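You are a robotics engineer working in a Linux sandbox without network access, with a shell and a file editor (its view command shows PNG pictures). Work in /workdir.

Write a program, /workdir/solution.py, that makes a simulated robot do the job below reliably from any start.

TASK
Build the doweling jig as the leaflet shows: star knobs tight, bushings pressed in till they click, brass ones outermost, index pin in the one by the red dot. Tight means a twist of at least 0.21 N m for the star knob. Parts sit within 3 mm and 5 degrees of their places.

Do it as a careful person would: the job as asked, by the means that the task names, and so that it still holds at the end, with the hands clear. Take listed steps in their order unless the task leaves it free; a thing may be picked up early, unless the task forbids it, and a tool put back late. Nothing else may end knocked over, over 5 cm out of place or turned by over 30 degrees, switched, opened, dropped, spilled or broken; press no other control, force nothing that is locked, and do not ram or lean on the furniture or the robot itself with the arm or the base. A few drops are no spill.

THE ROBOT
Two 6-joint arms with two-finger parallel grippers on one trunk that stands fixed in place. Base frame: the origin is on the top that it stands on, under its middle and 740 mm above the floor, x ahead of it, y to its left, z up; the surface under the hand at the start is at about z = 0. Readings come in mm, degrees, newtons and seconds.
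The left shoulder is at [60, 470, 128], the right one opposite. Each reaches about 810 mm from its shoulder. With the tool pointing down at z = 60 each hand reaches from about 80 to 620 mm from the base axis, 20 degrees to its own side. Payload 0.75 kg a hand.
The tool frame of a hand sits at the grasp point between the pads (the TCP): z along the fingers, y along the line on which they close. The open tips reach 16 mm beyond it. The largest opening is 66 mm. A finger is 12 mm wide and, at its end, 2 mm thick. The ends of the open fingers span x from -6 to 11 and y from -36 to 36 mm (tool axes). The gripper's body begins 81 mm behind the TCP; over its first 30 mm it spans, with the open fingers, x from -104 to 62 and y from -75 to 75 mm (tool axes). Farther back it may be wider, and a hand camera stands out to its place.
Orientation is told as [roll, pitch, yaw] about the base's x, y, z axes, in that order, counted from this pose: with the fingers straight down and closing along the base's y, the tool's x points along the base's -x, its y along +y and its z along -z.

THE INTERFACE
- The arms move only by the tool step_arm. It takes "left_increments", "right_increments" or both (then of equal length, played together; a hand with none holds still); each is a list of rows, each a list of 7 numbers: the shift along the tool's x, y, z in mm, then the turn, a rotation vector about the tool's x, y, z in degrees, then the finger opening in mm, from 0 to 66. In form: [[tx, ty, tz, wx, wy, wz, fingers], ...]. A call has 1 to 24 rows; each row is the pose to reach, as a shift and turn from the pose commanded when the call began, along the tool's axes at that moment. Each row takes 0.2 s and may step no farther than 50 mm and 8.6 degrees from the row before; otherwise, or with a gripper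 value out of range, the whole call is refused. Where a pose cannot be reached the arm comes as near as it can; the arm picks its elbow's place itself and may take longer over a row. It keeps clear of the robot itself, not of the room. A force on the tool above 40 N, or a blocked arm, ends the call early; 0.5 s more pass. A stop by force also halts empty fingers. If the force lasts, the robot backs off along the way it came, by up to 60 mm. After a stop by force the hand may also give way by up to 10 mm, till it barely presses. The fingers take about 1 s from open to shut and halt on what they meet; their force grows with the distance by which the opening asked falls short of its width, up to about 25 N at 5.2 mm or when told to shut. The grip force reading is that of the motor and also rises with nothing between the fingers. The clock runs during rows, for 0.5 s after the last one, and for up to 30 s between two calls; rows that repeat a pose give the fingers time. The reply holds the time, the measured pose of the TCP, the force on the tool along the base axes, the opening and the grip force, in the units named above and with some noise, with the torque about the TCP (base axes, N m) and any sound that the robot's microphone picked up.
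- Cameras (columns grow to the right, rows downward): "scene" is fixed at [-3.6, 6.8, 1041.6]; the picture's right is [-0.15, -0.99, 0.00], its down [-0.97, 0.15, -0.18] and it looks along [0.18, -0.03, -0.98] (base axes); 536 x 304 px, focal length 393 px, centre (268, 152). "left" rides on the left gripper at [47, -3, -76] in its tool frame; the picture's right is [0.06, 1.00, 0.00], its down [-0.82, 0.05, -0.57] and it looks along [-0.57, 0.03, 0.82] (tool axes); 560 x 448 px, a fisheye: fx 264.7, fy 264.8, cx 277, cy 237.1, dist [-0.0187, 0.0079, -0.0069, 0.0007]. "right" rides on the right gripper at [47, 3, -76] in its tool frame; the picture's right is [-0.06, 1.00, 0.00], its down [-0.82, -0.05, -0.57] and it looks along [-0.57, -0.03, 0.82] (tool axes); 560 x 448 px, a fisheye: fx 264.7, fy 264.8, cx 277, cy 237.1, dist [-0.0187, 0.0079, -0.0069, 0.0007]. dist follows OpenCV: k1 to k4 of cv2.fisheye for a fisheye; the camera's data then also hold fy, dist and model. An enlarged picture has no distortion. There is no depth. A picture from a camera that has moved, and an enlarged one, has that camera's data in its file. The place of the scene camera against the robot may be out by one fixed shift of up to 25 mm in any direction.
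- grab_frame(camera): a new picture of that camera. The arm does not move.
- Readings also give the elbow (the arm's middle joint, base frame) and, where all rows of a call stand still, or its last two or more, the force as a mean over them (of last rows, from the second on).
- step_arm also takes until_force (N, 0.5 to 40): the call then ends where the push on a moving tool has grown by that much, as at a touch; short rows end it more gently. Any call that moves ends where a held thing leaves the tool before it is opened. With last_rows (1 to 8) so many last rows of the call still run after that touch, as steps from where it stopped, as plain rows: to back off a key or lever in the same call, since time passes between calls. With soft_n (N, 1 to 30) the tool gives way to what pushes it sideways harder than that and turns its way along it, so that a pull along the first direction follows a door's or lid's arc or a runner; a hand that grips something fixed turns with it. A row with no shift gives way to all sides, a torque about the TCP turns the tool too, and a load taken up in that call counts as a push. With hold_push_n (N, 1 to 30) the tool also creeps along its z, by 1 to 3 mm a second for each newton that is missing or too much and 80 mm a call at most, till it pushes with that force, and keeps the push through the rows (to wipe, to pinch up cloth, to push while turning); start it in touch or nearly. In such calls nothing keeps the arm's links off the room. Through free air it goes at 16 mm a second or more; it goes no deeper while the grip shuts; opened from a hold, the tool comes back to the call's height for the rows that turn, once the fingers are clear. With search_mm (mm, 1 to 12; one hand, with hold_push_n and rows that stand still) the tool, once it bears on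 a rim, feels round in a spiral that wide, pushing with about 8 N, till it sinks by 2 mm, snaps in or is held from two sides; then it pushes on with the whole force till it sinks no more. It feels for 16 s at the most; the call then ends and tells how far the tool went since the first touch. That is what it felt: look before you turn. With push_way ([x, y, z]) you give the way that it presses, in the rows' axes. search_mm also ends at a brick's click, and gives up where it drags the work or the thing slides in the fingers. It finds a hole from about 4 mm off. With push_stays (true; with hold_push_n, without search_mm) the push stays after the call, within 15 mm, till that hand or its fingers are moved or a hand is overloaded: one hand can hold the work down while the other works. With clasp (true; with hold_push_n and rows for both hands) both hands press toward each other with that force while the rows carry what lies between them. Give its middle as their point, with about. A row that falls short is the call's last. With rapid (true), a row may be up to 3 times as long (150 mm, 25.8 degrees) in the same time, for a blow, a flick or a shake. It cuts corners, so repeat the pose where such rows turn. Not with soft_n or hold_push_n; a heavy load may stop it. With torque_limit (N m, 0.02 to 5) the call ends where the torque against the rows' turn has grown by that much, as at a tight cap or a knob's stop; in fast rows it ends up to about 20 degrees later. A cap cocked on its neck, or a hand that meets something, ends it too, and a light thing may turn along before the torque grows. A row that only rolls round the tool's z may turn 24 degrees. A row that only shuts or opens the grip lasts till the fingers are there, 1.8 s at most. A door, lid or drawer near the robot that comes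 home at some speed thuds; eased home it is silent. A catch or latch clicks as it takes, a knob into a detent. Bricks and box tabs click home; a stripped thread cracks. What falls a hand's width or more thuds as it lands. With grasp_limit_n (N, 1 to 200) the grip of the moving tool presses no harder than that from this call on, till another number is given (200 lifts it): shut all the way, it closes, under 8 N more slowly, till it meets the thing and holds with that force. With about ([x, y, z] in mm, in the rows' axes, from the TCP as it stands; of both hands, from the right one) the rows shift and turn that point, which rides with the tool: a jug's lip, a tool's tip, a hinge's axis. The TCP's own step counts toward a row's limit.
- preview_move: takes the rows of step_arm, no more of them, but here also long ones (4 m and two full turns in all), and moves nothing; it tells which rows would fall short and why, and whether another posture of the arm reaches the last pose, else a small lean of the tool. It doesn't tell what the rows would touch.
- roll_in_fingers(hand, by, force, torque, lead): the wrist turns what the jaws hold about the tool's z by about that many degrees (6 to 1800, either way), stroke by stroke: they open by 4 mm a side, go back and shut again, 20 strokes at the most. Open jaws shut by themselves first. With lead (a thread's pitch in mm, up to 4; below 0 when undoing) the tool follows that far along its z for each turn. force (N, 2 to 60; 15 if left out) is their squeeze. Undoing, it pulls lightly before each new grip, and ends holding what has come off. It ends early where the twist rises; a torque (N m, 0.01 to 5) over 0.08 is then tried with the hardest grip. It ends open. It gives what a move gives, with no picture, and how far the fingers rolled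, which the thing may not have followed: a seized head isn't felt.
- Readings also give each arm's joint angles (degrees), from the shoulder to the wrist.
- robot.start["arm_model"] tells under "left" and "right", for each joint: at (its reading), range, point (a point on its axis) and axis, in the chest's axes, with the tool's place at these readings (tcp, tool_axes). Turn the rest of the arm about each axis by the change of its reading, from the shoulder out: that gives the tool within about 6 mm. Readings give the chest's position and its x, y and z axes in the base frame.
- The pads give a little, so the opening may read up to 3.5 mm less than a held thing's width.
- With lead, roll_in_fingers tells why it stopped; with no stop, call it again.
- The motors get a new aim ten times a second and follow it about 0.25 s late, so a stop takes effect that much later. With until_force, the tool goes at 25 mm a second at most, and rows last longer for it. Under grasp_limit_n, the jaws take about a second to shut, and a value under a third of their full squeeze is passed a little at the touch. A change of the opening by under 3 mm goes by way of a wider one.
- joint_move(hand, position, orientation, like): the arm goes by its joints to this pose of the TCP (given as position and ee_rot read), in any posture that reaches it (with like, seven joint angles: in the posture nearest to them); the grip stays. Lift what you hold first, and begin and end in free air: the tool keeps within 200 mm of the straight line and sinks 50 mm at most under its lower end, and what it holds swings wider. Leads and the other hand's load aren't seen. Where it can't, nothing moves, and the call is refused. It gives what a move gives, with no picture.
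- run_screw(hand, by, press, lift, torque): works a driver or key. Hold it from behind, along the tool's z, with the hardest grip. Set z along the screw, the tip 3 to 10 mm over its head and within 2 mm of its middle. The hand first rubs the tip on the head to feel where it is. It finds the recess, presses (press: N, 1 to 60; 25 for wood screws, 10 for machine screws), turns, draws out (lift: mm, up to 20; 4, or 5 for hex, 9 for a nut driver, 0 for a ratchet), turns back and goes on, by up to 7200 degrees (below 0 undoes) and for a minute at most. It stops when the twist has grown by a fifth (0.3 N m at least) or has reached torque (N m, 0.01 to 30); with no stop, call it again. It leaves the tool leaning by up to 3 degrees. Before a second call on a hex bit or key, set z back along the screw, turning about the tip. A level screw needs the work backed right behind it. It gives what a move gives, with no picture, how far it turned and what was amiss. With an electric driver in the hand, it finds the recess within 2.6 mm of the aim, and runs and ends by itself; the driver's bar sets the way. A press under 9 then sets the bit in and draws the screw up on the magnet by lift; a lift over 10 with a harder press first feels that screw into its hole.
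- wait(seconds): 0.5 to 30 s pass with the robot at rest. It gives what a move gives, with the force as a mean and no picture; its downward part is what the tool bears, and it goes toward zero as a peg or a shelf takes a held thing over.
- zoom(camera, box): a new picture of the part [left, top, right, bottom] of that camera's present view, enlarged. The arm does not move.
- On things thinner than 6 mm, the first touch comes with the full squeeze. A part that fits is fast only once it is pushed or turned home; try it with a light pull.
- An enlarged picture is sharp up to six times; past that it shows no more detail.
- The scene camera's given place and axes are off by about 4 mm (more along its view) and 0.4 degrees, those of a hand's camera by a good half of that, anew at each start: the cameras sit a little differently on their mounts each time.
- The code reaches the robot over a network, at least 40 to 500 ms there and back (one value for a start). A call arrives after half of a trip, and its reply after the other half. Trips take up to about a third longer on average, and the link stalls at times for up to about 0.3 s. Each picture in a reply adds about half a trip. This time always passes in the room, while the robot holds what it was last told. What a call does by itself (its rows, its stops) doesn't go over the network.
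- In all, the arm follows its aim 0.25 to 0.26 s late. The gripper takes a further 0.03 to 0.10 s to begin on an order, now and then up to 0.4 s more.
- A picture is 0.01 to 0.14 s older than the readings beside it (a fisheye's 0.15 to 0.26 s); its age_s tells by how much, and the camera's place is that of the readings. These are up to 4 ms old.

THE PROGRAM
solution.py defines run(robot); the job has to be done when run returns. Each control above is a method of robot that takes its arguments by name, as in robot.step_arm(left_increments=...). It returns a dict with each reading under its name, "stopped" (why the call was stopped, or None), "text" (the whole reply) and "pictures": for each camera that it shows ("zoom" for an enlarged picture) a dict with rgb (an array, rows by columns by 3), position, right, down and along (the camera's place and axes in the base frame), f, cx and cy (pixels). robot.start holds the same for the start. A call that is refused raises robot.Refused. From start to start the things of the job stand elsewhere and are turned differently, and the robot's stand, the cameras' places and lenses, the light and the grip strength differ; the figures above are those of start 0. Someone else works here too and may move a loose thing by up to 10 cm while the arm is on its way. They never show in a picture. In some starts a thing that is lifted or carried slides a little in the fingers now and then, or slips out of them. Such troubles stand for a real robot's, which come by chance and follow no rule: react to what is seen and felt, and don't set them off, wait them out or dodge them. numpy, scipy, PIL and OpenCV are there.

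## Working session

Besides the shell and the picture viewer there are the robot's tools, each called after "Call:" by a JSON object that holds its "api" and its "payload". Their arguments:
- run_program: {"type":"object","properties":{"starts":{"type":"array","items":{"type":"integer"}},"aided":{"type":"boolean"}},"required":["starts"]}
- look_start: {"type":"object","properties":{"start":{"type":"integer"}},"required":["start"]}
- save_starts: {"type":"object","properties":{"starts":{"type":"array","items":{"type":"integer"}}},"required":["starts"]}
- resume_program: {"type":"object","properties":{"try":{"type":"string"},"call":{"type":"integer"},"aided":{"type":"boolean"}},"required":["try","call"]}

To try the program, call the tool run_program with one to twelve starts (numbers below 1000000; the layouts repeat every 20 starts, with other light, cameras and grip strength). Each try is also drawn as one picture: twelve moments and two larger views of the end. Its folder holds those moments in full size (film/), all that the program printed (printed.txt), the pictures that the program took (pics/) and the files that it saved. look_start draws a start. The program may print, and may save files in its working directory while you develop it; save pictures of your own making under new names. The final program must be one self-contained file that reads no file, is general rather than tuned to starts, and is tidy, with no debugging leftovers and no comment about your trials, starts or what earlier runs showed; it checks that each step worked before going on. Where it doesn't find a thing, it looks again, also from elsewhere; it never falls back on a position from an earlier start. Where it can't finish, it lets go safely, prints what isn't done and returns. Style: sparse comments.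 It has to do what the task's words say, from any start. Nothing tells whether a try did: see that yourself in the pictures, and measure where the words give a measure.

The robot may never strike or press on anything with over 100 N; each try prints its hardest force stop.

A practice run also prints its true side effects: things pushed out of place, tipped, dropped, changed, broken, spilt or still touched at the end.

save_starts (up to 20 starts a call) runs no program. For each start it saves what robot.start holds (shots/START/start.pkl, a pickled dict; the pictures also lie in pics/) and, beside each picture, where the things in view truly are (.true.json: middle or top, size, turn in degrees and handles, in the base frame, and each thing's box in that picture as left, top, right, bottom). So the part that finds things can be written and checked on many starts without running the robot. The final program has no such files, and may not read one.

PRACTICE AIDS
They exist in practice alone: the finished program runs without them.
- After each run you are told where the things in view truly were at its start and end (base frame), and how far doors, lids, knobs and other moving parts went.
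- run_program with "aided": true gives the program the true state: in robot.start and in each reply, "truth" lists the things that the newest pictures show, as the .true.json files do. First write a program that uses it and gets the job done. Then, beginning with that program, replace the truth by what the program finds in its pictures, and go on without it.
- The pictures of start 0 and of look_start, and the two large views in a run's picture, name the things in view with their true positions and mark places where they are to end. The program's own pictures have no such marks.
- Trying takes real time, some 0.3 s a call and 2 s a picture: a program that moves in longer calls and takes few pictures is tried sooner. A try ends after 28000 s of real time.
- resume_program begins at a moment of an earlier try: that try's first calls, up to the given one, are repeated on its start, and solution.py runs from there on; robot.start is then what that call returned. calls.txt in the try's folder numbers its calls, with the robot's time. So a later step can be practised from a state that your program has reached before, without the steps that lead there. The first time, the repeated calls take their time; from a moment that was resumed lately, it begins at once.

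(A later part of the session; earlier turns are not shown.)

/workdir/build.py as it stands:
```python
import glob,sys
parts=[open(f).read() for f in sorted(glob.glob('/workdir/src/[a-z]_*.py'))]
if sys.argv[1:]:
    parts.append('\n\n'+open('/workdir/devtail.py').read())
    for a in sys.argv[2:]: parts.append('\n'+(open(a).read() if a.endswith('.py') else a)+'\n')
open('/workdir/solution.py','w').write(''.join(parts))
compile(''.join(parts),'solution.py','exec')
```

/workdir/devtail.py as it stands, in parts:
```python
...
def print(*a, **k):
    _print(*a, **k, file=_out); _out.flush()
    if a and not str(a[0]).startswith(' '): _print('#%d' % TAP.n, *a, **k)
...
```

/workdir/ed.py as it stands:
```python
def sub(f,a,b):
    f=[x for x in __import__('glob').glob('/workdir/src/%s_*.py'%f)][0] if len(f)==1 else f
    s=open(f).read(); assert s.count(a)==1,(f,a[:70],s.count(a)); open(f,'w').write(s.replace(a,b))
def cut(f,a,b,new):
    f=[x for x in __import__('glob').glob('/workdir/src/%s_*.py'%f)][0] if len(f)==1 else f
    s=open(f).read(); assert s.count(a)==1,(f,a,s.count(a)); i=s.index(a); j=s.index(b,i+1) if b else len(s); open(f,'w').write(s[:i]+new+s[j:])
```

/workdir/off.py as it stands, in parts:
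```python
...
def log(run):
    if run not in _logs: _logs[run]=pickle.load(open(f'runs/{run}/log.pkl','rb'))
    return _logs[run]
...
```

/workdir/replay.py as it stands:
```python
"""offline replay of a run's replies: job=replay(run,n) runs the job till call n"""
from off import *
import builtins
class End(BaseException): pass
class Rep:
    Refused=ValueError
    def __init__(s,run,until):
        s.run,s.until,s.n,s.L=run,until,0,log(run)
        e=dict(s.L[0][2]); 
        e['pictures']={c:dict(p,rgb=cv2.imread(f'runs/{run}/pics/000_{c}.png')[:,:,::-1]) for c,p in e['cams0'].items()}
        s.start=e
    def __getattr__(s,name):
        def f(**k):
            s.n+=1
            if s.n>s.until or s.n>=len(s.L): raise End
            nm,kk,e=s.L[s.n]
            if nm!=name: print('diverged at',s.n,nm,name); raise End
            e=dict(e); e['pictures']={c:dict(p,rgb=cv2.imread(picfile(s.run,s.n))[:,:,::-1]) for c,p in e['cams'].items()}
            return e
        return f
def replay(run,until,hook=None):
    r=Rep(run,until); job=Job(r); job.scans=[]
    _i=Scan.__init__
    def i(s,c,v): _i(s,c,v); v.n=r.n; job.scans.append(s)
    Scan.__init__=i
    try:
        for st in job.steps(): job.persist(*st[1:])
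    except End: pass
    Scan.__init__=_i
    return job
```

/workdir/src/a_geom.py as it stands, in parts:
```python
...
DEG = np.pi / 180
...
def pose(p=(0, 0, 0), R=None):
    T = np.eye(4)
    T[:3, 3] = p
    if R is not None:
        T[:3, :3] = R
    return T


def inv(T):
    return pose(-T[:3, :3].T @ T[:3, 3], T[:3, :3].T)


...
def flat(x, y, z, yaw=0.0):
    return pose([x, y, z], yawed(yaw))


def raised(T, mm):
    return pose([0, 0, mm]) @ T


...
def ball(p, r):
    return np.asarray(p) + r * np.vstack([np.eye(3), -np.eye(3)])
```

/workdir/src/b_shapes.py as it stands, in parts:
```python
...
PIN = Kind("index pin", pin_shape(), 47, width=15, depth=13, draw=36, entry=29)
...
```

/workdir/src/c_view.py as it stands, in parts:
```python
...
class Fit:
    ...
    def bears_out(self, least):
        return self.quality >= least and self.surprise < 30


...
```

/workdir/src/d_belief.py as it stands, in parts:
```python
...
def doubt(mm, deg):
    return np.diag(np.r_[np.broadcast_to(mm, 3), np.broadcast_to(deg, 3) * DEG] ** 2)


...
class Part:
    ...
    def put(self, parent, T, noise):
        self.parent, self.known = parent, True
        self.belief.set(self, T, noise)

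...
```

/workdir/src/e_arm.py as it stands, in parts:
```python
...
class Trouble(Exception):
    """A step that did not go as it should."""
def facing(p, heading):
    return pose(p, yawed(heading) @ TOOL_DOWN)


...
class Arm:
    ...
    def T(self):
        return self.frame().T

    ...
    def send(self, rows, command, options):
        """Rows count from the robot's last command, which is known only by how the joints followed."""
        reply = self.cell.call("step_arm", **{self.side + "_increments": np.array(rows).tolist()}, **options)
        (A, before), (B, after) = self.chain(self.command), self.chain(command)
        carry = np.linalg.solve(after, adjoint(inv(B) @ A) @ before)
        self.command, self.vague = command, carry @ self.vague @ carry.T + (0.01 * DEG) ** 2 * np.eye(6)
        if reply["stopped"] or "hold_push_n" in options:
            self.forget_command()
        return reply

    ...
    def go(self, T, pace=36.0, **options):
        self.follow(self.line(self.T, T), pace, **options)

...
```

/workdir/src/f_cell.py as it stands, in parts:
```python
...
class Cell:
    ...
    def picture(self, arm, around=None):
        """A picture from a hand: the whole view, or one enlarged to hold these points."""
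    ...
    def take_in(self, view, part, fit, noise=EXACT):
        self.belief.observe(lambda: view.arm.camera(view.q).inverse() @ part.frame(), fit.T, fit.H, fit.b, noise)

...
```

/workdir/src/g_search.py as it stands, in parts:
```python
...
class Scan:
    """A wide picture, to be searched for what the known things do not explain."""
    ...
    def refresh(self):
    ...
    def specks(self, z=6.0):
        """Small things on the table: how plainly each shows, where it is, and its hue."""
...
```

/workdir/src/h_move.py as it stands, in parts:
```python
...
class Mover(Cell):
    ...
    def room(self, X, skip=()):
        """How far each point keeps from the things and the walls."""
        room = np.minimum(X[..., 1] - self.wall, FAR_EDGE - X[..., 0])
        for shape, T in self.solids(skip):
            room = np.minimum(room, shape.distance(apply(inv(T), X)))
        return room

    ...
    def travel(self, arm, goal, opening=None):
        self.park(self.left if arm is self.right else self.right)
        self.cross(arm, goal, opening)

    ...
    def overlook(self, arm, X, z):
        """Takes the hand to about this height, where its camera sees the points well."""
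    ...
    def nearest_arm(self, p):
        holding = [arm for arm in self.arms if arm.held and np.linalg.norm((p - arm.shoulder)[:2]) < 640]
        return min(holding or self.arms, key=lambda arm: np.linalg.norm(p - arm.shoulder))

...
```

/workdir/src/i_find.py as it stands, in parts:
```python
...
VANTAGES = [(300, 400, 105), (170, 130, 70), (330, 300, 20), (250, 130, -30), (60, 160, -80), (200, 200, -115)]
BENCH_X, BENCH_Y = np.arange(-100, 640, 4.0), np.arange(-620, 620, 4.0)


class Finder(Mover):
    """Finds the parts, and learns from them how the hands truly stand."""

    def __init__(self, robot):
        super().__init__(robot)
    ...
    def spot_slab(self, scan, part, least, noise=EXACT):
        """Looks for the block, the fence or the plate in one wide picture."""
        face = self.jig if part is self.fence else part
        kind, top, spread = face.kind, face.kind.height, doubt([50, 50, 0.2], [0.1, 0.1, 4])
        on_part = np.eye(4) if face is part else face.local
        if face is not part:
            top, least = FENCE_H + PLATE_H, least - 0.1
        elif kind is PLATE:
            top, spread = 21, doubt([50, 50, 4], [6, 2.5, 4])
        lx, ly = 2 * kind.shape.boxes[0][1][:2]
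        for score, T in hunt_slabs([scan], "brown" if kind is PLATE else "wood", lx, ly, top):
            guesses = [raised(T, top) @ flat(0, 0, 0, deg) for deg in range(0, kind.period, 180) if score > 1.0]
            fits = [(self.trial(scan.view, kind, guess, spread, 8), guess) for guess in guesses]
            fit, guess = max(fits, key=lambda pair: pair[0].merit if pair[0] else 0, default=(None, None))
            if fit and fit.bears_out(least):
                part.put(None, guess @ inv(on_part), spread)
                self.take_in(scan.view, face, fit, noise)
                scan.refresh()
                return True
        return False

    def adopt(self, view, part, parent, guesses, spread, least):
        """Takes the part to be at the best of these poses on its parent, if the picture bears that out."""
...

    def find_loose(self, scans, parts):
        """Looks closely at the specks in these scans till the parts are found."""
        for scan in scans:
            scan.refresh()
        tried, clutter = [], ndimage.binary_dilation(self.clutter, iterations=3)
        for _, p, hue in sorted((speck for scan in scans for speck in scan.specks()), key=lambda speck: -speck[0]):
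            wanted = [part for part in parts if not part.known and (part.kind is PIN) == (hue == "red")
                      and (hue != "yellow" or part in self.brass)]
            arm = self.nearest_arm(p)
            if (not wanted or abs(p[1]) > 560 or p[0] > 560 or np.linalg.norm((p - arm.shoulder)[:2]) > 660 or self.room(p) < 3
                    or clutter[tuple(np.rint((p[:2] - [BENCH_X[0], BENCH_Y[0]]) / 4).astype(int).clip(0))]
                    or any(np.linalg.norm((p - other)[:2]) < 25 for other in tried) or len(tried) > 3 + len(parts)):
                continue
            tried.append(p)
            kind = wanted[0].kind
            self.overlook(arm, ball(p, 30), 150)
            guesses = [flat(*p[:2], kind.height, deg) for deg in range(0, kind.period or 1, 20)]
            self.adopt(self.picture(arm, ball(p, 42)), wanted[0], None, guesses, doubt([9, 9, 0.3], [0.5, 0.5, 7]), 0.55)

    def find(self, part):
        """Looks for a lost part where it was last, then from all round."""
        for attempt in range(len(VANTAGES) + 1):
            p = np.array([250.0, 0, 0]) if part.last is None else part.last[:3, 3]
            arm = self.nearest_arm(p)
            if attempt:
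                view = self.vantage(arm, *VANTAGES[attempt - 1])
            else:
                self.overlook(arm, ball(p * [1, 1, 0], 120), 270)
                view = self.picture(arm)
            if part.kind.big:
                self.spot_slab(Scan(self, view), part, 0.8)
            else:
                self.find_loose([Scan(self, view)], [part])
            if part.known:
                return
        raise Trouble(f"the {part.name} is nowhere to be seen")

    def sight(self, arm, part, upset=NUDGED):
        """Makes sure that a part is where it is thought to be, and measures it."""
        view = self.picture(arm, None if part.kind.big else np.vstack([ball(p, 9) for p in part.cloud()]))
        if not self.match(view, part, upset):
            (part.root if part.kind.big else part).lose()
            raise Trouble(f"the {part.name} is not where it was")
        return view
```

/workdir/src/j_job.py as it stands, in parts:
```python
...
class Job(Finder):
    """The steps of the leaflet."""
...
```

View /workdir/view/a.png

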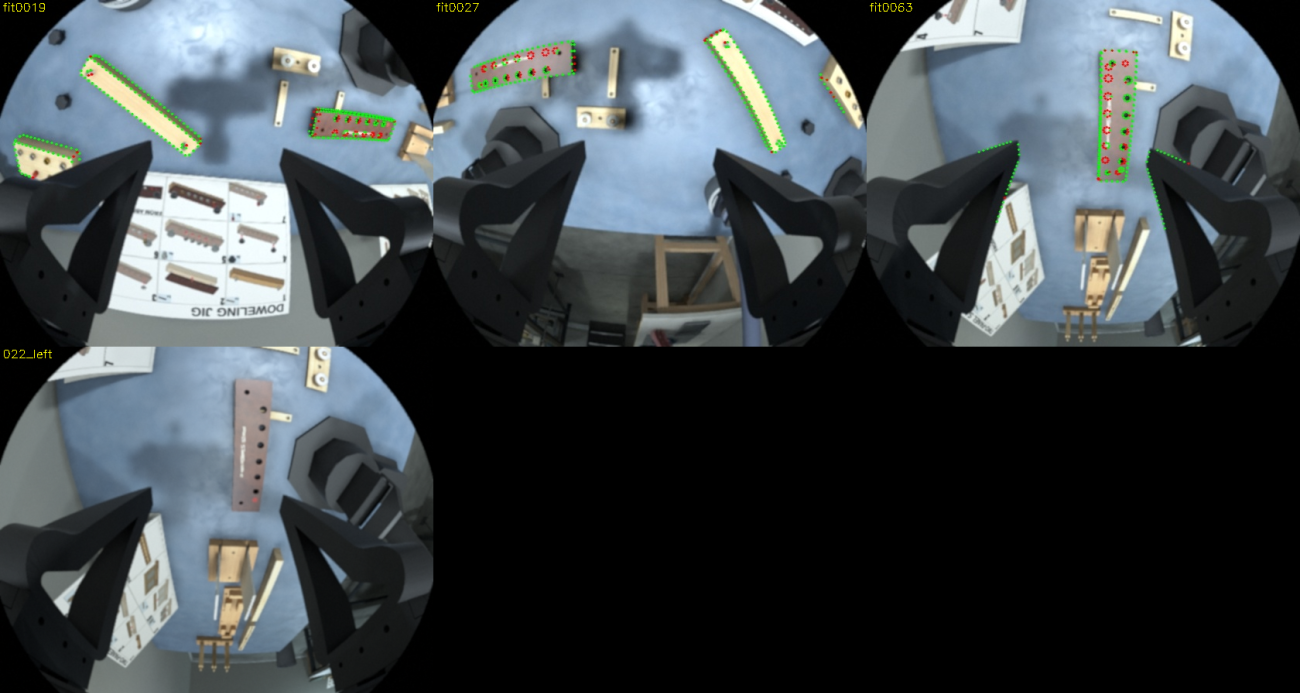

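```bash
cd /workdir && python - <<'EOF'
from off import *
L=log('016_start69')
print(L[41][2]['text'][-900:]); print(L[42][2]['text'][-900:])
EOF
cat > t1.py <<'EOF'
from replay import *
job=replay('016_start69',28)
im=cv2.resize((job.clutter*255).astype(np.uint8)[::-1,::-1],None,fx=3,fy=3,interpolation=0)
job=replay('016_start72',28)
im2=cv2.resize((job.clutter*255).astype(np.uint8)[::-1,::-1],None,fx=3,fy=3,interpolation=0)
cv2.imwrite('view/a.png',np.vstack([im,im2]))
EOF
python t1.py
```

```text
t: 97.2
left_position: [311.1, 409.9, 216.5]
left_ee_rot: [1.0, 0.5, -0.9]
left_contact_force: [-1.2, 0.7, -1.4]
left_moment: [0.03, -0.03, 0.0]
left_gripper_width: 66.0
left_grip_force: 0.1
left_joint angles: [14.1, -18.6, 0.0, 111.5, -0.9, 87.8, 13.2]
left_elbow: [21.9, 479.7, 430.8]
right_position: [39.6, -3.1, 152.7]
right_ee_rot: [-1.3, -1.8, 8.4]
right_contact_force: [1.0, -15.5, -4.8]
right_moment: [0.3, 0.06, 0.07]
right_gripper_width: 66.0
right_grip_force: 0.0
right_joint angles: [93.3, 23.1, 0.0, 72.3, -1.9, 85.7, 85.1]
right_elbow: [50.0, -298.0, 381.0]
right hand out of reach, approached as far as the arm can: row 11 (row 11: the arm would meet the robot's body; short by 5.0 mm and 1.0 degrees)
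right joints allow a turn about the tool's z of: [50.0, -40.0]
chest position: [-0.1, 0.0, 128.0]
chest axes: [[1.0, 0.0, 0.0], [0.0, 1.0, 0.0], [0.0, 0.0, 1.0]]
t: 98.3
left_position: [311.0, 410.0, 216.8]
left_ee_rot: [1.0, 0.5, -0.9]
left_contact_force: [-1.7, -1.0, -0.9]
left_mean force: [-1.76, 0.39, -0.66]
left_moment: [-0.01, -0.06, -0.01]
left_gripper_width: 66.0
left_grip_force: 0.1
left_joint angles: [14.1, -18.6, 0.0, 111.5, -0.9, 87.8, 13.2]
left_elbow: [21.9, 479.7, 430.8]
right_position: [39.4, -2.8, 153.0]
right_ee_rot: [-1.3, -1.8, 8.3]
right_contact_force: [1.4, -13.2, -3.6]
right_mean force: [1.45, -14.3, -3.56]
right_moment: [0.17, 0.03, 0.07]
right_gripper_width: 66.0
right_grip_force: 0.0
right_joint angles: [93.3, 23.2, 0.0, 72.1, -1.8, 85.8, 85.1]
right_elbow: [50.0, -297.1, 380.1]
chest position: [-0.1, 0.0, 128.0]
chest axes: [[1.0, 0.0, 0.0], [0.0, 1.0, 0.0], [0.0, 0.0, 1.0]]
```

View /workdir/view/a.png

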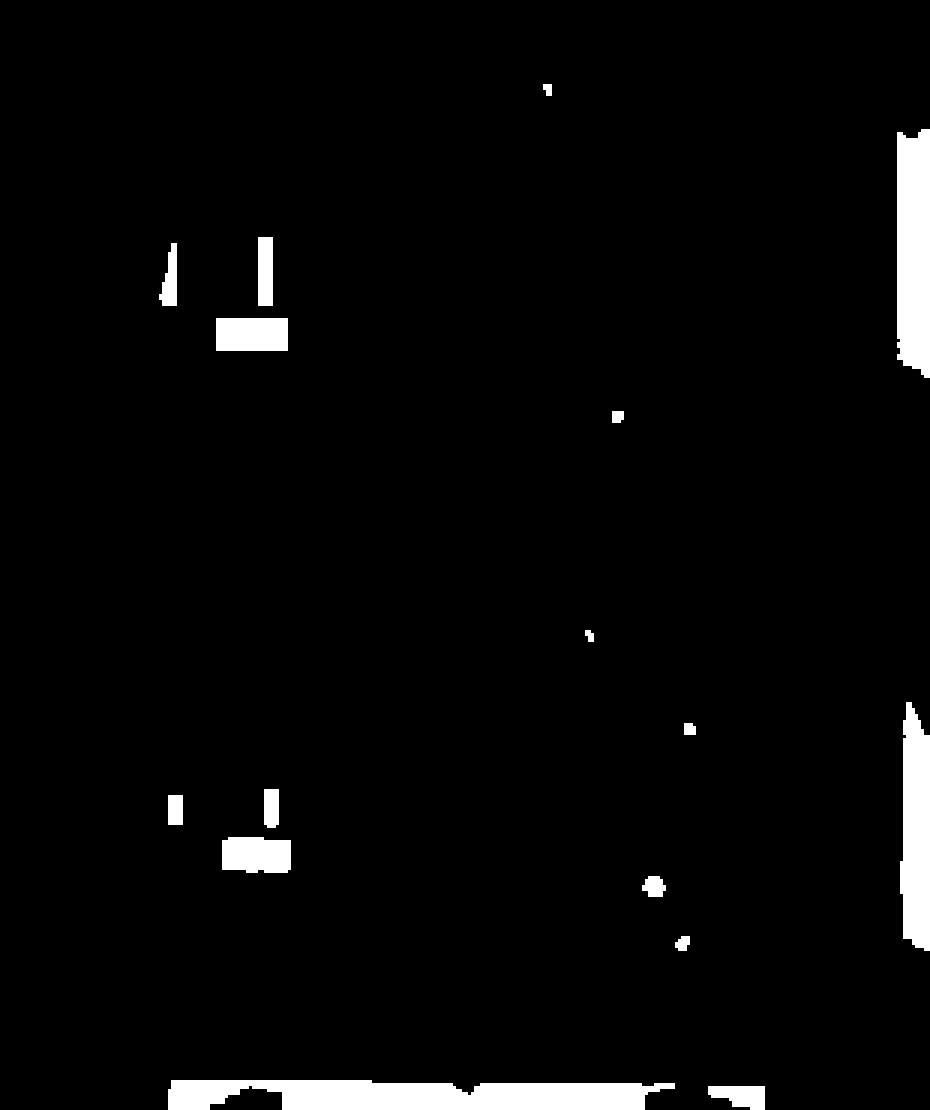

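```bash
cd /workdir && cat > e1.py <<'EOF'
from ed import *
sub('e','''if reply["stopped"] or "hold_push_n" in options:''','''if reply["stopped"] or "out of reach" in reply["text"]:''')
sub('i','''            if fit and fit.bears_out(least):
                part.put(None, guess @ inv(on_part), spread)
                self.take_in(scan.view, face, fit, noise)
                scan.refresh()
                return True
        return False
''','''            if fit and fit.bears_out(least):
                part.put(None, guess @ inv(on_part), spread)
                self.take_in(scan.view, face, fit, noise)
                scan.refresh()
                return
            if fit and fit.bears_out(0.65):
                part.last = scan.camera @ fit.T
''')
cut('i','    def find_loose(self, scans, parts):','    def sight(self','''    def find_loose(self, scans, parts):
        """Looks closely at the specks in these scans till the parts are found."""
        for scan in scans:
            scan.refresh()
        tried, wooden = [], ndimage.binary_dilation(self.clutter, iterations=3)
        for _, p, hue in sorted((speck for scan in scans for speck in scan.specks()), key=lambda speck: -speck[0]):
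            if not (-50 < p[0] < 560 and abs(p[1]) < 560) or self.room(p) < 3 or len(tried) > 3 + len(parts):
                continue
            wanted = [part for part in parts if not part.known and (part.kind is PIN) == (hue == "red")]
            if hue == "yellow":
                wanted = [part for part in wanted if part in self.brass and not wooden[bench_cell(p)]]
            arm = self.nearest_arm(p)
            if wanted and all(np.linalg.norm((p - other)[:2]) > 25 for other in tried):
                tried.append(p)
                kind = wanted[0].kind
                self.overlook(arm, ball(p, 30), 150)
                guesses = [flat(*p[:2], kind.height, deg) for deg in range(0, kind.period or 1, 20)]
                self.adopt(self.picture(arm, ball(p, 42)), wanted[0], None, guesses, doubt([9, 9, 0.3], [0.5, 0.5, 7]), 0.55)

    def find(self, part):
        """Looks for a lost part where it was last, then from all round."""
        p = np.array([250.0, 0, 0]) if part.last is None else part.last[:3, 3]
        arms = sorted(self.arms, key=lambda arm: arm is not self.nearest_arm(p))
        for arm, vantage in [(arms[0], None), *product(arms, VANTAGES)]:
            if vantage:
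                view = self.vantage(arm, *vantage)
            else:
                self.overlook(arm, ball(p * [1, 1, 0], 120), 250)
                view = self.picture(arm)
            if part.kind.big:
                self.spot_slab(Scan(self, view), part, 0.82 if vantage else 0.72)
            else:
                self.find_loose([Scan(self, view)], [part])
            if part.known:
                return
        raise Trouble(f"the {part.name} is nowhere to be seen")

''')
sub('i','''np.arange(-620, 620, 4.0)

''','''np.arange(-620, 620, 4.0)


def bench_cell(p):
    return round((p[0] - BENCH_X[0]) / 4), round((p[1] - BENCH_Y[0]) / 4)

''')
EOF
python e1.py && cat > x_reach.py <<'EOF'
def _run(robot):
    job=Job(robot); a=job.right
    job.travel(a, facing([290,-5,150],130))
    try: a.go(facing([-76,2,150],110))
    except Trouble as t: print(t)
    print(a.T[:3,3], a.q/DEG)
    a.go(raised(a.T,0)@pose([-60,0,-30]))
    print(a.T[:3,3], a.q/DEG, TAP.last['text'][-400:])
    job.travel(a, facing([290,-105,150],60))
    print(a.T[:3,3], a.q/DEG)
EOF
python build.py dev x_reach.py
```

```text
(no output)
```

Call:
{"api": "run_program", "payload": {"starts": [0], "aided": true}}

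```text
start 0: the program ran to its end; ended at 17 s after 5 calls; force stops 0; side effects: none; picture: runs/017_start0/film.png
truly, at the start (base frame, mm): beech jig fence middle [263.0, 62.0, 26.0], turned -167.0 degrees; drilled jig plate middle [339.0, 330.0, 14.0], turned 75.0 degrees; index pin middle [330.0, -181.0, 24.0], turned 144.0 degrees; thick washer middle [190.0, 255.0, 24.0], turned -90.0 degrees; thick washer middle [190.0, 205.0, 24.0], turned -90.0 degrees; brass drill bushing middle [239.0, -205.0, 35.0], turned -89.0 degrees; steel drill bushing middle [187.0, -205.0, 35.0], turned -89.0 degrees; steel drill bushing middle [189.0, -355.0, 35.0], turned -89.0 degrees; steel drill bushing middle [240.0, -255.0, 35.0], turned -89.0 degrees; steel drill bushing middle [189.0, -305.0, 35.0], turned -89.0 degrees; brass drill bushing middle [188.0, -255.0, 35.0], turned -89.0 degrees; star knob middle [91.0, -52.0, 12.0], turned 47.0 degrees; star knob middle [7.0, -277.0, 12.0], turned -88.0 degrees; leaflet middle [540.0, 86.0, 133.0], turned -98.0 degrees; bushing block middle [214.0, -280.0, 18.0], turned -89.0 degrees
truly, at the end (base frame, mm): beech jig fence middle [263.0, 62.0, 26.0], turned -167.0 degrees; drilled jig plate middle [339.0, 330.0, 14.0], turned 75.0 degrees; index pin middle [330.0, -181.0, 24.0], turned 144.0 degrees; thick washer middle [190.0, 255.0, 24.0], turned -90.0 degrees; thick washer middle [190.0, 205.0, 24.0], turned -90.0 degrees; brass drill bushing middle [239.0, -205.0, 35.0], turned -89.0 degrees; steel drill bushing middle [187.0, -205.0, 35.0], turned -89.0 degrees; steel drill bushing middle [189.0, -355.0, 35.0], turned -89.0 degrees; steel drill bushing middle [240.0, -255.0,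 35.0], turned -89.0 degrees; steel drill bushing middle [189.0, -305.0, 35.0], turned -89.0 degrees; brass drill bushing middle [188.0, -255.0, 35.0], turned -89.0 degrees; star knob middle [91.0, -52.0, 12.0], turned 47.0 degrees; star knob middle [7.0, -277.0, 12.0], turned -88.0 degrees; bushing block middle [214.0, -280.0, 18.0], turned -89.0 degrees; small primed panel middle [340.0, 700.0, 78.0], turned -90.0 degrees; small primed panel middle [270.0, 700.0, 78.0], turned -90.0 degrees
#3 [ 52.1  -1.6 149.9] [ 90.9  22.6  73.6   0.1  83.9 -25.7]
#4 [ 52.4  -1.6 150.1] [ 90.9  22.6  73.6   0.1  83.9 -25.6] right_joint angles: [90.9, 22.6, 0.0, 73.6, 0.0, 83.9, -25.7]
right_elbow: [57.2, -300.0, 381.9]
right hand out of reach, approached as far as the arm can: row 1 (row 1: the arm would meet the robot's body; short by 11.0 mm and 0.0 degrees)
right joints allow a turn about the tool's z of: [0.0, -30.0]
chest position: [0.1, 0.1, 128.0]
chest axes: [[1.0, 0.0, 0.0], [0.0, 1.0, 0.0], [0.0, 0.0, 1.0]]
#5 [ 283.3 -104.6  152.1] [58.6 14.3 85.7  0.  79.7 -1.8]
#5 sim 16 s real 16 s cpu 0 s
```

```bash
cd /workdir && python build.py dev
```

```text
(no output)
```

Call:
{"api": "run_program", "payload": {"starts": [61,65,67,69,72,76]}}

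```text
start 61: the program ran to its end; ended at 792 s after 437 calls; force stops 0; side effects: none; picture: runs/018_start61/film.png
truly, at the start (base frame, mm): beech jig fence middle [224.0, 8.0, 26.0], turned -134.0 degrees; drilled jig plate middle [246.0, 460.0, 13.0], turned -87.0 degrees; index pin middle [348.0, -311.0, 29.0], turned -109.0 degrees; thick washer middle [140.0, 305.0, 24.0], turned -90.0 degrees; thick washer middle [140.0, 255.0, 24.0], turned -90.0 degrees; brass drill bushing middle [381.0, -217.0, 35.0], turned -109.0 degrees; steel drill bushing middle [332.0, -200.0, 35.0], turned -109.0 degrees; steel drill bushing middle [282.0, -341.0, 35.0], turned -109.0 degrees; steel drill bushing middle [365.0, -264.0, 35.0], turned -109.0 degrees; steel drill bushing middle [299.0, -294.0, 35.0], turned -109.0 degrees; brass drill bushing middle [315.0, -247.0, 35.0], turned -109.0 degrees; star knob middle [194.0, -163.0, 12.0], turned -126.0 degrees; star knob middle [57.0, -155.0, 12.0], turned -31.0 degrees; leaflet middle [488.0, 96.0, 133.0], turned -97.0 degrees; bushing block middle [332.0, -279.0, 18.0], turned -109.0 degrees
truly, at the end (base frame, mm): beech jig fence middle [211.0, -51.0, 26.0], turned -161.0 degrees; drilled jig plate middle [214.0, -61.0, 36.0], turned 19.0 degrees; index pin middle [144.0, -102.0, 44.0], turned -13.0 degrees; thick washer middle [109.0, -85.0, 44.0], turned -110.0 degrees; thick washer middle [313.0, -16.0, 44.0], turned -93.0 degrees; brass drill bushing middle [144.0, -103.0, 41.0], turned -31.0 degrees; steel drill bushing middle [174.0, -92.0, 41.0], turned -79.0 degrees; steel drill bushing middle [235.0, -72.0, 41.0], turned -79.0 degrees; steel drill bushing middle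 [265.0, -62.0, 41.0], turned -106.0 degrees; steel drill bushing middle [204.0, -82.0, 41.0], turned -77.0 degrees; brass drill bushing middle [295.0, -51.0, 41.0], turned -96.0 degrees; star knob middle [313.0, -16.0, 58.0], turned 93.0 degrees; star knob middle [109.0, -85.0, 58.0], turned 79.0 degrees; bushing block middle [332.0, -279.0, 18.0], turned -109.0 degrees; small primed panel middle [290.0, 750.0, 78.0], turned -90.0 degrees; leaflet middle [488.0, 96.0, 133.0], turned -97.0 degrees
#436 The jig is built.
#437 sim 792 s real 1333 s cpu 35 s

start 65: the program ran to its end; ended at 844 s after 425 calls; force stops 0; side effects: none; picture: runs/018_start65/film.png
truly, at the start (base frame, mm): beech jig fence middle [231.0, 58.0, 26.0], turned -125.0 degrees; drilled jig plate middle [231.0, 376.0, 16.0], turned 75.0 degrees; index pin middle [321.0, -202.0, 24.0], turned -150.0 degrees; thick washer middle [140.0, 305.0, 24.0], turned -90.0 degrees; thick washer middle [140.0, 255.0, 24.0], turned -90.0 degrees; brass drill bushing middle [243.0, -171.0, 35.0], turned -93.0 degrees; steel drill bushing middle [191.0, -169.0, 35.0], turned -93.0 degrees; steel drill bushing middle [183.0, -319.0, 35.0], turned -93.0 degrees; steel drill bushing middle [240.0, -221.0, 35.0], turned -93.0 degrees; steel drill bushing middle [186.0, -269.0, 35.0], turned -93.0 degrees; brass drill bushing middle [188.0, -219.0, 35.0], turned -93.0 degrees; star knob middle [104.0, -121.0, 12.0], turned 19.0 degrees; star knob middle [3.0, -192.0, 12.0], turned 54.0 degrees; leaflet middle [457.0, 87.0, 133.0], turned -95.0 degrees; bushing block middle [213.0, -245.0, 18.0], turned -93.0 degrees
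truly, at the end (base frame, mm): beech jig fence middle [198.0, 16.0, 26.0], turned -30.0 degrees; drilled jig plate middle [193.0, 6.0, 36.0], turned -30.0 degrees; index pin middle [115.0, 32.0, 44.0], turned -163.0 degrees; thick washer middle [105.0, 71.0, 44.0], turned -129.0 degrees; thick washer middle [292.0, -38.0, 44.0], turned -98.0 degrees; brass drill bushing middle [116.0, 32.0, 41.0], turned -70.0 degrees; steel drill bushing middle [199.0, -16.0, 41.0], turned -85.0 degrees; steel drill bushing middle [143.0, 16.0, 41.0], turned -83.0 degrees; steel drill bushing middle [226.0, -32.0, 41.0], turned -84.0 degrees; steel drill bushing middle [171.0, 0.0, 41.0], turned -82.0 degrees; brass drill bushing middle [254.0, -48.0, 41.0], turned -113.0 degrees; star knob middle [105.0, 71.0, 58.0], turned 146.0 degrees; star knob middle [292.0, -38.0, 58.0], turned -88.0 degrees; bushing block middle [213.0, -244.0, 18.0], turned -93.0 degrees; small primed panel middle [290.0, 750.0, 78.0], turned -90.0 degrees; small primed panel middle [220.0, 750.0, 78.0], turned -90.0 degrees
#275 Trying again: the steel bushing did not go in.
#424 The jig is built.
#425 sim 844 s real 1463 s cpu 34 s

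start 67: the program ran to its end; ended at 843 s after 437 calls; force stops 0; side effects: none; picture: runs/018_start67/film.png
truly, at the start (base frame, mm): beech jig fence middle [132.0, -13.0, 26.0], turned -84.0 degrees; drilled jig plate middle [416.0, 400.0, 6.0], turned 70.0 degrees; index pin middle [415.0, -256.0, 24.0], turned -116.0 degrees; thick washer middle [190.0, 305.0, 24.0], turned -90.0 degrees; thick washer middle [190.0, 255.0, 24.0], turned -90.0 degrees; brass drill bushing middle [296.0, -185.0, 35.0], turned -90.0 degrees; steel drill bushing middle [244.0, -185.0, 35.0], turned -90.0 degrees; steel drill bushing middle [244.0, -335.0, 35.0], turned -90.0 degrees; steel drill bushing middle [296.0, -235.0, 35.0], turned -90.0 degrees; steel drill bushing middle [244.0, -285.0, 35.0], turned -90.0 degrees; brass drill bushing middle [244.0, -235.0, 35.0], turned -90.0 degrees; star knob middle [150.0, -199.0, 12.0], turned -127.0 degrees; star knob middle [5.0, -241.0, 12.0], turned 137.0 degrees; small primed panel middle [340.0, 750.0, 78.0], turned -90.0 degrees; bushing block middle [270.0, -260.0, 18.0], turned -90.0 degrees; small primed panel middle [270.0, 750.0, 78.0], turned -90.0 degrees
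truly, at the end (base frame, mm): beech jig fence middle [206.0, -41.0, 26.0], turned -154.0 degrees; drilled jig plate middle [211.0, -50.0, 36.0], turned 26.0 degrees; index pin middle [147.0, -100.0, 44.0], turned 9.0 degrees; thick washer middle [110.0, -89.0, 44.0], turned -19.0 degrees; thick washer middle [303.0, 8.0, 44.0], turned -85.0 degrees; brass drill bushing middle [147.0, -100.0, 41.0], turned -146.0 degrees; steel drill bushing middle [233.0, -58.0, 41.0], turned -75.0 degrees; steel drill bushing middle [204.0, -72.0, 41.0], turned -55.0 degrees; steel drill bushing middle [176.0, -86.0, 41.0], turned -89.0 degrees; steel drill bushing middle [262.0, -44.0, 41.0], turned -67.0 degrees; brass drill bushing middle [290.0, -29.0, 41.0], turned -91.0 degrees; star knob middle [303.0, 7.0, 58.0], turned 93.0 degrees; star knob middle [110.0, -89.0, 58.0], turned -84.0 degrees; bushing block middle [271.0, -261.0, 18.0], turned -89.0 degrees; small primed panel middle [340.0, 750.0, 78.0], turned -90.0 degrees; small primed panel middle [270.0, 750.0, 78.0], turned -90.0 degrees
#82 Trying again: the plate did not go in.
#436 The jig is built.
#437 sim 843 s real 1363 s cpu 35 s

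start 69: the program ran to its end; ended at 721 s after 392 calls; force stops 0; side effects: none; picture: runs/018_start69/film.png
truly, at the start (base frame, mm): beech jig fence middle [309.0, -6.0, 26.0], turned 117.0 degrees; drilled jig plate middle [312.0, 420.0, 12.0], turned -11.0 degrees; index pin middle [398.0, -273.0, 29.0], turned -86.0 degrees; thick washer middle [190.0, 305.0, 24.0], turned -90.0 degrees; thick washer middle [190.0, 255.0, 24.0], turned -90.0 degrees; brass drill bushing middle [391.0, -173.0, 35.0], turned -86.0 degrees; steel drill bushing middle [340.0, -177.0, 35.0], turned -86.0 degrees; steel drill bushing middle [350.0, -327.0, 35.0], turned -86.0 degrees; steel drill bushing middle [395.0, -223.0, 35.0], turned -86.0 degrees; steel drill bushing middle [346.0, -277.0, 35.0], turned -86.0 degrees; brass drill bushing middle [343.0, -227.0, 35.0], turned -86.0 degrees; star knob middle [181.0, -64.0, 12.0], turned -101.0 degrees; star knob middle [84.0, -204.0, 12.0], turned 21.0 degrees; bushing block middle [371.0, -250.0, 18.0], turned -86.0 degrees; leaflet middle [518.0, 97.0, 133.0], turned -89.0 degrees
truly, at the end (base frame, mm): beech jig fence middle [241.0, 21.0, 26.0], turned 160.0 degrees; drilled jig plate middle [237.0, 10.0, 36.0], turned -20.0 degrees; index pin middle [157.0, 23.0, 44.0], turned -37.0 degrees; thick washer middle [141.0, 58.0, 44.0], turned -115.0 degrees; thick washer middle [343.0, -17.0, 44.0], turned -164.0 degrees; brass drill bushing middle [157.0, 23.0, 41.0], turned -97.0 degrees; steel drill bushing middle [247.0, -11.0, 41.0], turned -68.0 degrees; steel drill bushing middle [187.0, 11.0, 41.0], turned -45.0 degrees; steel drill bushing middle [277.0, -22.0, 41.0], turned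 -46.0 degrees; steel drill bushing middle [217.0, 0.0, 41.0], turned -40.0 degrees; brass drill bushing middle [307.0, -33.0, 41.0], turned -58.0 degrees; star knob middle [140.0, 58.0, 58.0], turned 135.0 degrees; star knob middle [343.0, -17.0, 58.0], turned -169.0 degrees; bushing block middle [371.0, -250.0, 18.0], turned -86.0 degrees; small primed panel middle [270.0, 750.0, 78.0], turned -90.0 degrees; small primed panel middle [340.0, 750.0, 78.0], turned -90.0 degrees
#391 The jig is built.
#392 sim 721 s real 1202 s cpu 33 s

start 72: the program ran to its end; ended at 809 s after 394 calls; force stops 0; side effects: none; picture: runs/018_start72/film.png
truly, at the start (base frame, mm): beech jig fence middle [246.0, 57.0, 26.0], turned -87.0 degrees; drilled jig plate middle [357.0, 307.0, 16.0], turned -86.0 degrees; index pin middle [407.0, -295.0, 24.0], turned 108.0 degrees; thick washer middle [240.0, 305.0, 24.0], turned -90.0 degrees; thick washer middle [240.0, 255.0, 24.0], turned -90.0 degrees; brass drill bushing middle [323.0, -181.0, 35.0], turned -81.0 degrees; steel drill bushing middle [272.0, -189.0, 35.0], turned -81.0 degrees; steel drill bushing middle [294.0, -337.0, 35.0], turned -81.0 degrees; steel drill bushing middle [331.0, -231.0, 35.0], turned -81.0 degrees; steel drill bushing middle [286.0, -288.0, 35.0], turned -81.0 degrees; brass drill bushing middle [279.0, -239.0, 35.0], turned -81.0 degrees; star knob middle [202.0, -248.0, 12.0], turned 129.0 degrees; star knob middle [127.0, -293.0, 12.0], turned 125.0 degrees; bushing block middle [308.0, -259.0, 18.0], turned -81.0 degrees; leaflet middle [578.0, 45.0, 133.0], turned -101.0 degrees
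truly, at the end (base frame, mm): beech jig fence middle [245.0, -29.0, 26.0], turned -168.0 degrees; drilled jig plate middle [247.0, -40.0, 36.0], turned 12.0 degrees; index pin middle [172.0, -72.0, 44.0], turned -172.0 degrees; thick washer middle [140.0, -50.0, 44.0], turned -144.0 degrees; thick washer middle [351.0, -7.0, 44.0], turned -107.0 degrees; brass drill bushing middle [172.0, -72.0, 41.0], turned -15.0 degrees; steel drill bushing middle [235.0, -59.0, 41.0], turned -65.0 degrees; steel drill bushing middle [266.0, -52.0, 41.0], turned -41.0 degrees; steel drill bushing middle [298.0, -46.0, 41.0], turned -69.0 degrees; steel drill bushing middle [204.0, -65.0, 41.0], turned -40.0 degrees; brass drill bushing middle [329.0, -40.0, 41.0], turned -60.0 degrees; star knob middle [139.0, -50.0, 58.0], turned 0.0 degrees; star knob middle [351.0, -7.0, 58.0], turned -39.0 degrees; bushing block middle [309.0, -259.0, 18.0], turned -82.0 degrees
#393 The jig is built.
#394 sim 809 s real 1269 s cpu 35 s

start 76: the program ran to its end; ended at 737 s after 406 calls; force stops 0; side effects: none; picture: runs/018_start76/film.png
truly, at the start (base frame, mm): beech jig fence middle [278.0, 85.0, 26.0], turned 126.0 degrees; drilled jig plate middle [47.0, 191.0, 6.0], turned -92.0 degrees; index pin middle [338.0, -204.0, 29.0], turned -82.0 degrees; thick washer middle [190.0, 305.0, 24.0], turned -90.0 degrees; thick washer middle [190.0, 255.0, 24.0], turned -90.0 degrees; brass drill bushing middle [325.0, -105.0, 35.0], turned -82.0 degrees; steel drill bushing middle [273.0, -112.0, 35.0], turned -82.0 degrees; steel drill bushing middle [293.0, -261.0, 35.0], turned -82.0 degrees; steel drill bushing middle [332.0, -155.0, 35.0], turned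 -82.0 degrees; steel drill bushing middle [287.0, -211.0, 35.0], turned -82.0 degrees; brass drill bushing middle [280.0, -162.0, 35.0], turned -82.0 degrees; star knob middle [172.0, -85.0, 12.0], turned 114.0 degrees; star knob middle [124.0, -192.0, 12.0], turned 22.0 degrees; leaflet middle [523.0, 20.0, 133.0], turned -99.0 degrees; bushing block middle [309.0, -183.0, 18.0], turned -82.0 degrees
truly, at the end (base frame, mm): beech jig fence middle [233.0, 20.0, 26.0], turned 161.0 degrees; drilled jig plate middle [237.0, 30.0, 36.0], turned 161.0 degrees; index pin middle [318.0, 20.0, 44.0], turned -8.0 degrees; thick washer middle [335.0, -16.0, 44.0], turned -99.0 degrees; brass drill bushing middle [318.0, 20.0, 41.0], turned -66.0 degrees; steel drill bushing middle [257.0, 40.0, 41.0], turned -70.0 degrees; steel drill bushing middle [227.0, 51.0, 41.0], turned -45.0 degrees; steel drill bushing middle [197.0, 61.0, 41.0], turned -65.0 degrees; steel drill bushing middle [288.0, 30.0, 41.0], turned -64.0 degrees; brass drill bushing middle [167.0, 72.0, 41.0], turned -126.0 degrees; star knob middle [131.0, 55.0, 58.0], turned -96.0 degrees; star knob middle [335.0, -16.0, 58.0], turned -98.0 degrees; bushing block middle [309.0, -183.0, 18.0], turned -82.0 degrees; small primed panel middle [340.0, 750.0, 78.0], turned -90.0 degrees; small primed panel middle [270.0, 750.0, 78.0], turned -90.0 degrees
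#404 The jig is built.
#406 sim 737 s real 1245 s cpu 34 s
```

```bash
cd /workdir && cp -r src src_018 && ls runs/018_start61 | grep -v -E "^fit|^ck_" ; cat runs/018_start61/printed.txt | head; for s in 61 65 67 69 72 76; do echo == $s; grep -E "^   (click|height|tight|site)" runs/018_start$s/detail.txt | tr -s ' ' | tr '\n' ';'; echo; done
```

```text
calls.txt
detail.txt
film
film.png
log.pkl
pics
printed.txt
solution.py
#436 The jig is built.
#437 sim 792 s real 1333 s cpu 35 s
== 61
 site 5116 [210. -48.] 20 cost 62 low 30 high 116 left 557 right 523; tight after 1712; tight after 1722; click 1; height 0.5; click 1; height 0.6; click 1; height 0.9; click 1; height 0.6; click 1; height 0.1; click 1; height 0.4; height -1.8;
== 65
 site 4463 [202. 16.] -30 cost 77 low 32 high 109 left 560 right 542; tight after 1715; tight after 1716; click 1; height 1.1; click 1; height 0.8; click 1; height 0.9; click 1; height 0.7; click 1; height 0.5; click 1; height 0.8; height -1.3;
== 67
 site 4181 [202. -40.] 30 cost 64 low 33 high 121 left 566 right 538; tight after 1715; tight after 1722; click 1; height 0.7; click 1; height 0.5; click 1; height 0.8; click 1; height 0.6; click 1; height 0.1; click 1; height 0.6; height -1.3;
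== 69
 site 9360 [242. 24.] -20 cost 61 low 46 high 131 left 560 right 538; tight after 1733; tight after 1714; click 1; height 1.0; click 1; height 0.1; click 1; height 0.9; click 1; height 0.7; click 1; height 0.4; click 1; height 0.9; height -1.4;
== 72
 site 9004 [242. -48.] 20 cost 48 low 75 high 141 left 561 right 539; tight after 1722; tight after 1716; click 1; height 0.7; click 1; height 0.7; click 1; height 0.8; click 1; height 0.2; click 1; height 0.3; click 1; height 0.6; height -1.2;
== 76
 site 8370 [234. 24.] 160 cost 73 low 35 high 113 left 556 right 536; tight after 1716; tight after 1723; click 1; height 0.5; click 1; height 0.9; click 1; height 0.7; click 1; height 1.1; click 1; height 0.8; click 1; height 0.6; height -1.7;
```

View /workdir/runs/018_start61/film.png

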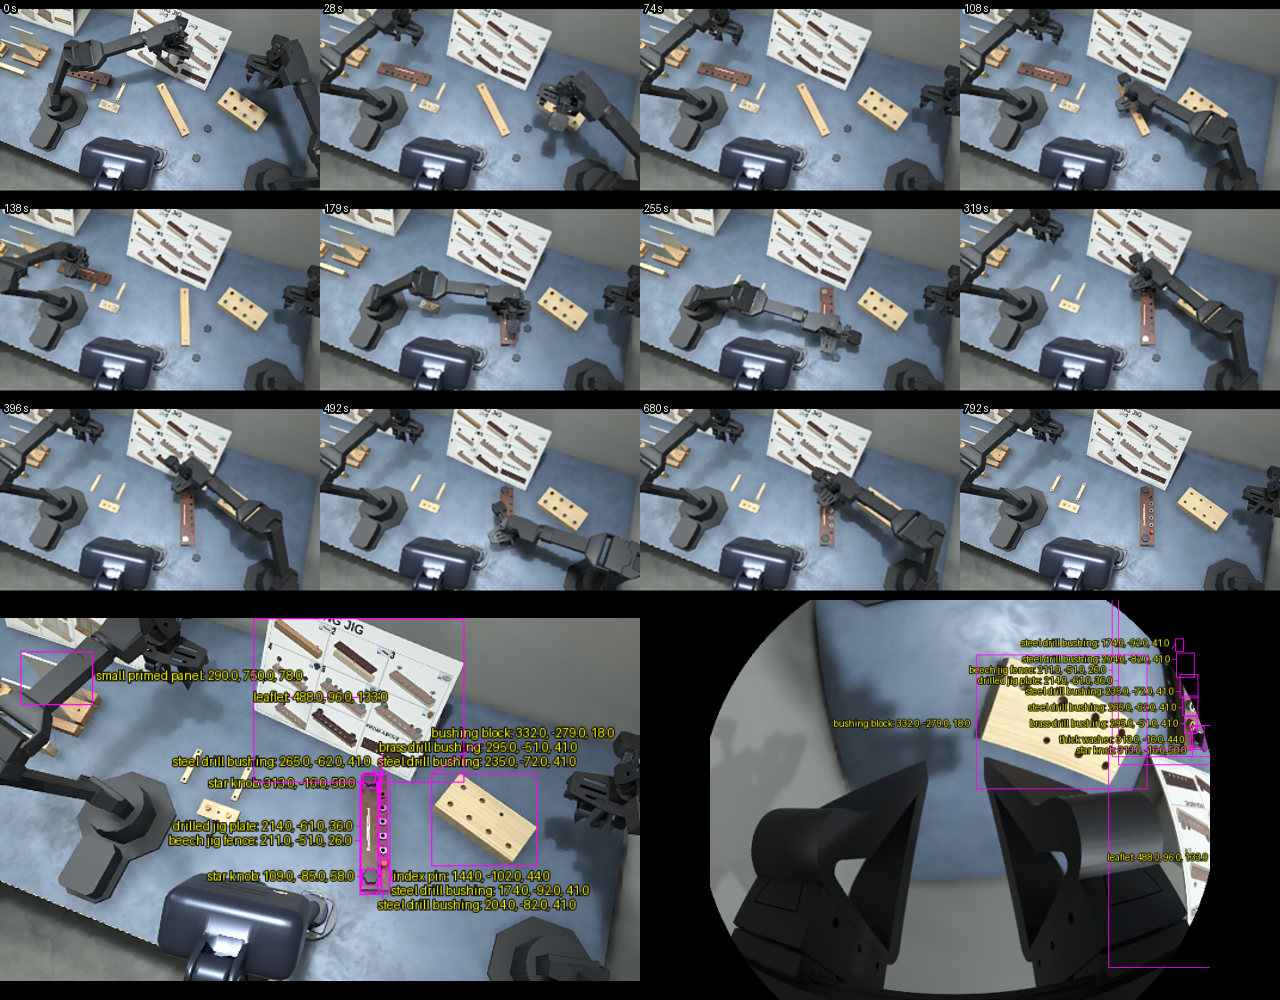

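```bash
cd /workdir && sed -n '/step 2 /,/step 3 /p' runs/018_start67/detail.txt | cut -c1-170; sed -n '/step 7 /,/step 9 /p' runs/018_start65/detail.txt | cut -c1-170
```

```text
 == step 2 fit_plate call 62 t 134
  #65 match plate ok  q0.89 n254 s9 [ 2.7  0.5 -0.3]
  #72 match plate ok  q0.99 n275 s4 [0.  0.4 0. ] grip [ 3.9 -0.1  5.5] tilt 2.3
  #74 match fence ok  q0.77 n128 s0 / q0.75 n126 s0 [ 0.1  0.  -0.1]
  #76 match fence ok  q0.88 n58 s1 / q0.96 n56 s2 [ 4.9  2.3 -0.3]
  #79 match plate ok  q0.99 n275 s0 [ 0.  0. -0.] grip [ 4.  -0.1  5.5] tilt 2.4
  #79 aimed [ 0.  -0.6  4.5] [-0.6 -0.1 -0. ] F [-1.5  4.7  0.5] w 57.6
  #80 dipped [ 0.5 -0.8  1.1] [-0.3  0.  -0. ] F [-4.7 16.4  1.7] w 57.6
  #81 wiggled [ 0.4 -0.3  0.9] [ 0.1  0.  -0. ] F [  3.5 -11.3  12.7] w 57.6
  #82 wiggled [ 0.6 -0.8  0.7] [ 0.2 -0.1 -0. ] F [ 2.1 -9.3 12.4] w 57.6
Trying again: the plate did not go in.
  #86 match fence ok  q0.80 n101 s13 / q0.80 n101 s2 [-4.4 -2.2 -0. ]
  #88 match fence ok  q1.00 n31 s1 [-0.1 -0.4  0.3]
  #91 match plate ok  q0.98 n275 s0 [ 0.  0. -0.] grip [ 4.  -0.1  5.5] tilt 2.3
  #94 aimed [ 0.5 -1.3 13.5] [-0.2 -0.3  0. ] F [-2.   7.8 -2.5] w 57.6
  #95 dipped [ 0.2  0.5 -5.8] [1.7 0.2 0.1] F [-1.2  7.1 -0.4] w 57.6
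  #96 down [ 0.3 -0.9  0.7] [-0.3  0.1 -0. ] F [  6.4 -21.9  -2.5] w 57.6
  #99 match plate ok  q0.99 n241 s2 [ 0.3 -1.2  0.5]
 == step 3 fit_washer call 99 t 209
 == step 7 fit_bushing call 255 t 545
  #257 match bushing block ok  q1.00 n105 s1 [-0.2 -0.2  0.3]
  #258 match steel bushing ok  q0.88 n241 s0 [-0.  -0.1 -0. ]
  #263 match steel bushing ok  q0.81 n298 s0 / q0.81 n298 s0 [ 0.1  0.  -0.3] grip [ 4.6 -0.1 10.2] tilt 0.4
  #265 match plate ok  q0.95 n279 s0 [-0.1 -0.1 -0.2]
  #267 match steel bushing ok  q0.89 n212 s1 [-0.  -0.1  0.2] grip [ 4.7 -0.1  9.9] tilt 0.4
  #267 match plate ok  q0.97 n191 s3 [-0.1 -0.1  0.1]
  #272 aimed [0.2 1.7 4.9] [-0.1 -1.1 -0.1] F [0.6 4.  0.7] w 15.0
  #273 dipped [-0.1  1.4  0.4] [-0.1 -0.6 -0.1] F [-0.6 -2.9  8.5] w 15.0
  #274 wiggled [-0.2 -0.1 -0. ] [ 0.  -0.1  0.1] F [0.8 4.  9. ] w 15.0
  #275 wiggled [-0.4 -1.2 -0.5] [0.  0.2 0. ] F [0.  2.7 8.8] w 15.0
Trying again: the steel bushing did not go in.
  #279 match plate ok  q0.96 n278 s0 [0.1 0.2 0. ]
  #281 match steel bushing ok  q0.54 n210 s2 / q0.92 n200 s1 [-0.1 -0.4  0.5] grip [ 5.1 -0.1  9.4] tilt 7.8
  #281 match plate ok  q0.99 n198 s1 [ 0.  -0.2 -0. ]
  #286 aimed [0.4 2.4 5.1] [ 0.1 -8.   0.3] F [ 1.6 10.   0.5] w 15.0
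  #287 dipped [0.1 1.6 0.2] [ 0.1 -7.1  0.3] F [-1.5 -7.5  7.3] w 15.0
  #288 wiggled [-0.3 -1.4 -3.8] [ 0.1 -6.3  0.2] F [1.  3.3 2.6] w 15.0
  #290 step_arm: heard: snap
  #290 push 6 [-0.1 -1.   0.4] [-0.   0.3 -0. ] F [ 3.  10.  -0.3] w 15.0
   click 1
  #293 match plate ok  q0.89 n261 s0 [0.2 0.3 0.1]
  #294 match steel bushing ok  q0.89 n288 s3 [ 0.  -0.5  1.1]
   height 1.1
 == step 8 fit_bushing call 294 t 620
  #296 match bushing block ok  q1.00 n69 s1 [0.1 0.1 0.1]
  #297 match steel bushing ok  q0.94 n245 s1 [-0.1 -0.   0.3]
  #302 match steel bushing ok  q0.84 n302 s0 / q0.84 n302 s0 [-0.4  0.  -0.1] grip [ 3.2 -0.1  9.1] tilt 0.7
  #304 match plate ok  q0.96 n252 s0 [-0.2 -0.  -0.2]
  #306 match steel bushing ok  q0.92 n208 s0 [-0. -0.  0.] grip [ 3.3 -0.1  9.1] tilt 0.7
  #306 match plate ok  q0.92 n184 s2 [ 0.1 -0.3  0. ]
  #306 aimed [0.4 1.  6. ] [-0.  -0.7  0.1] F [0.1 2.4 3.9] w 15.0
  #307 dipped [ 0.1  0.1 -2.6] [-0.   0.3  0.2] F [0.6 0.  3.5] w 15.0
  #309 step_arm: heard: snap
  #309 push 6 [-0.1 -0.2  0.7] [-0.   0.1  0.2] F [ 0.8  0.3 11.9] w 15.0
   click 1
  #312 match plate ok  q0.96 n250 s0 [-0.1  0.1 -0.1]
  #313 match steel bushing ok  q0.94 n287 s2 [ 0.2 -0.4  0.8]
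   height 0.8
 == step 9 fit_bushing call 313 t 649
```

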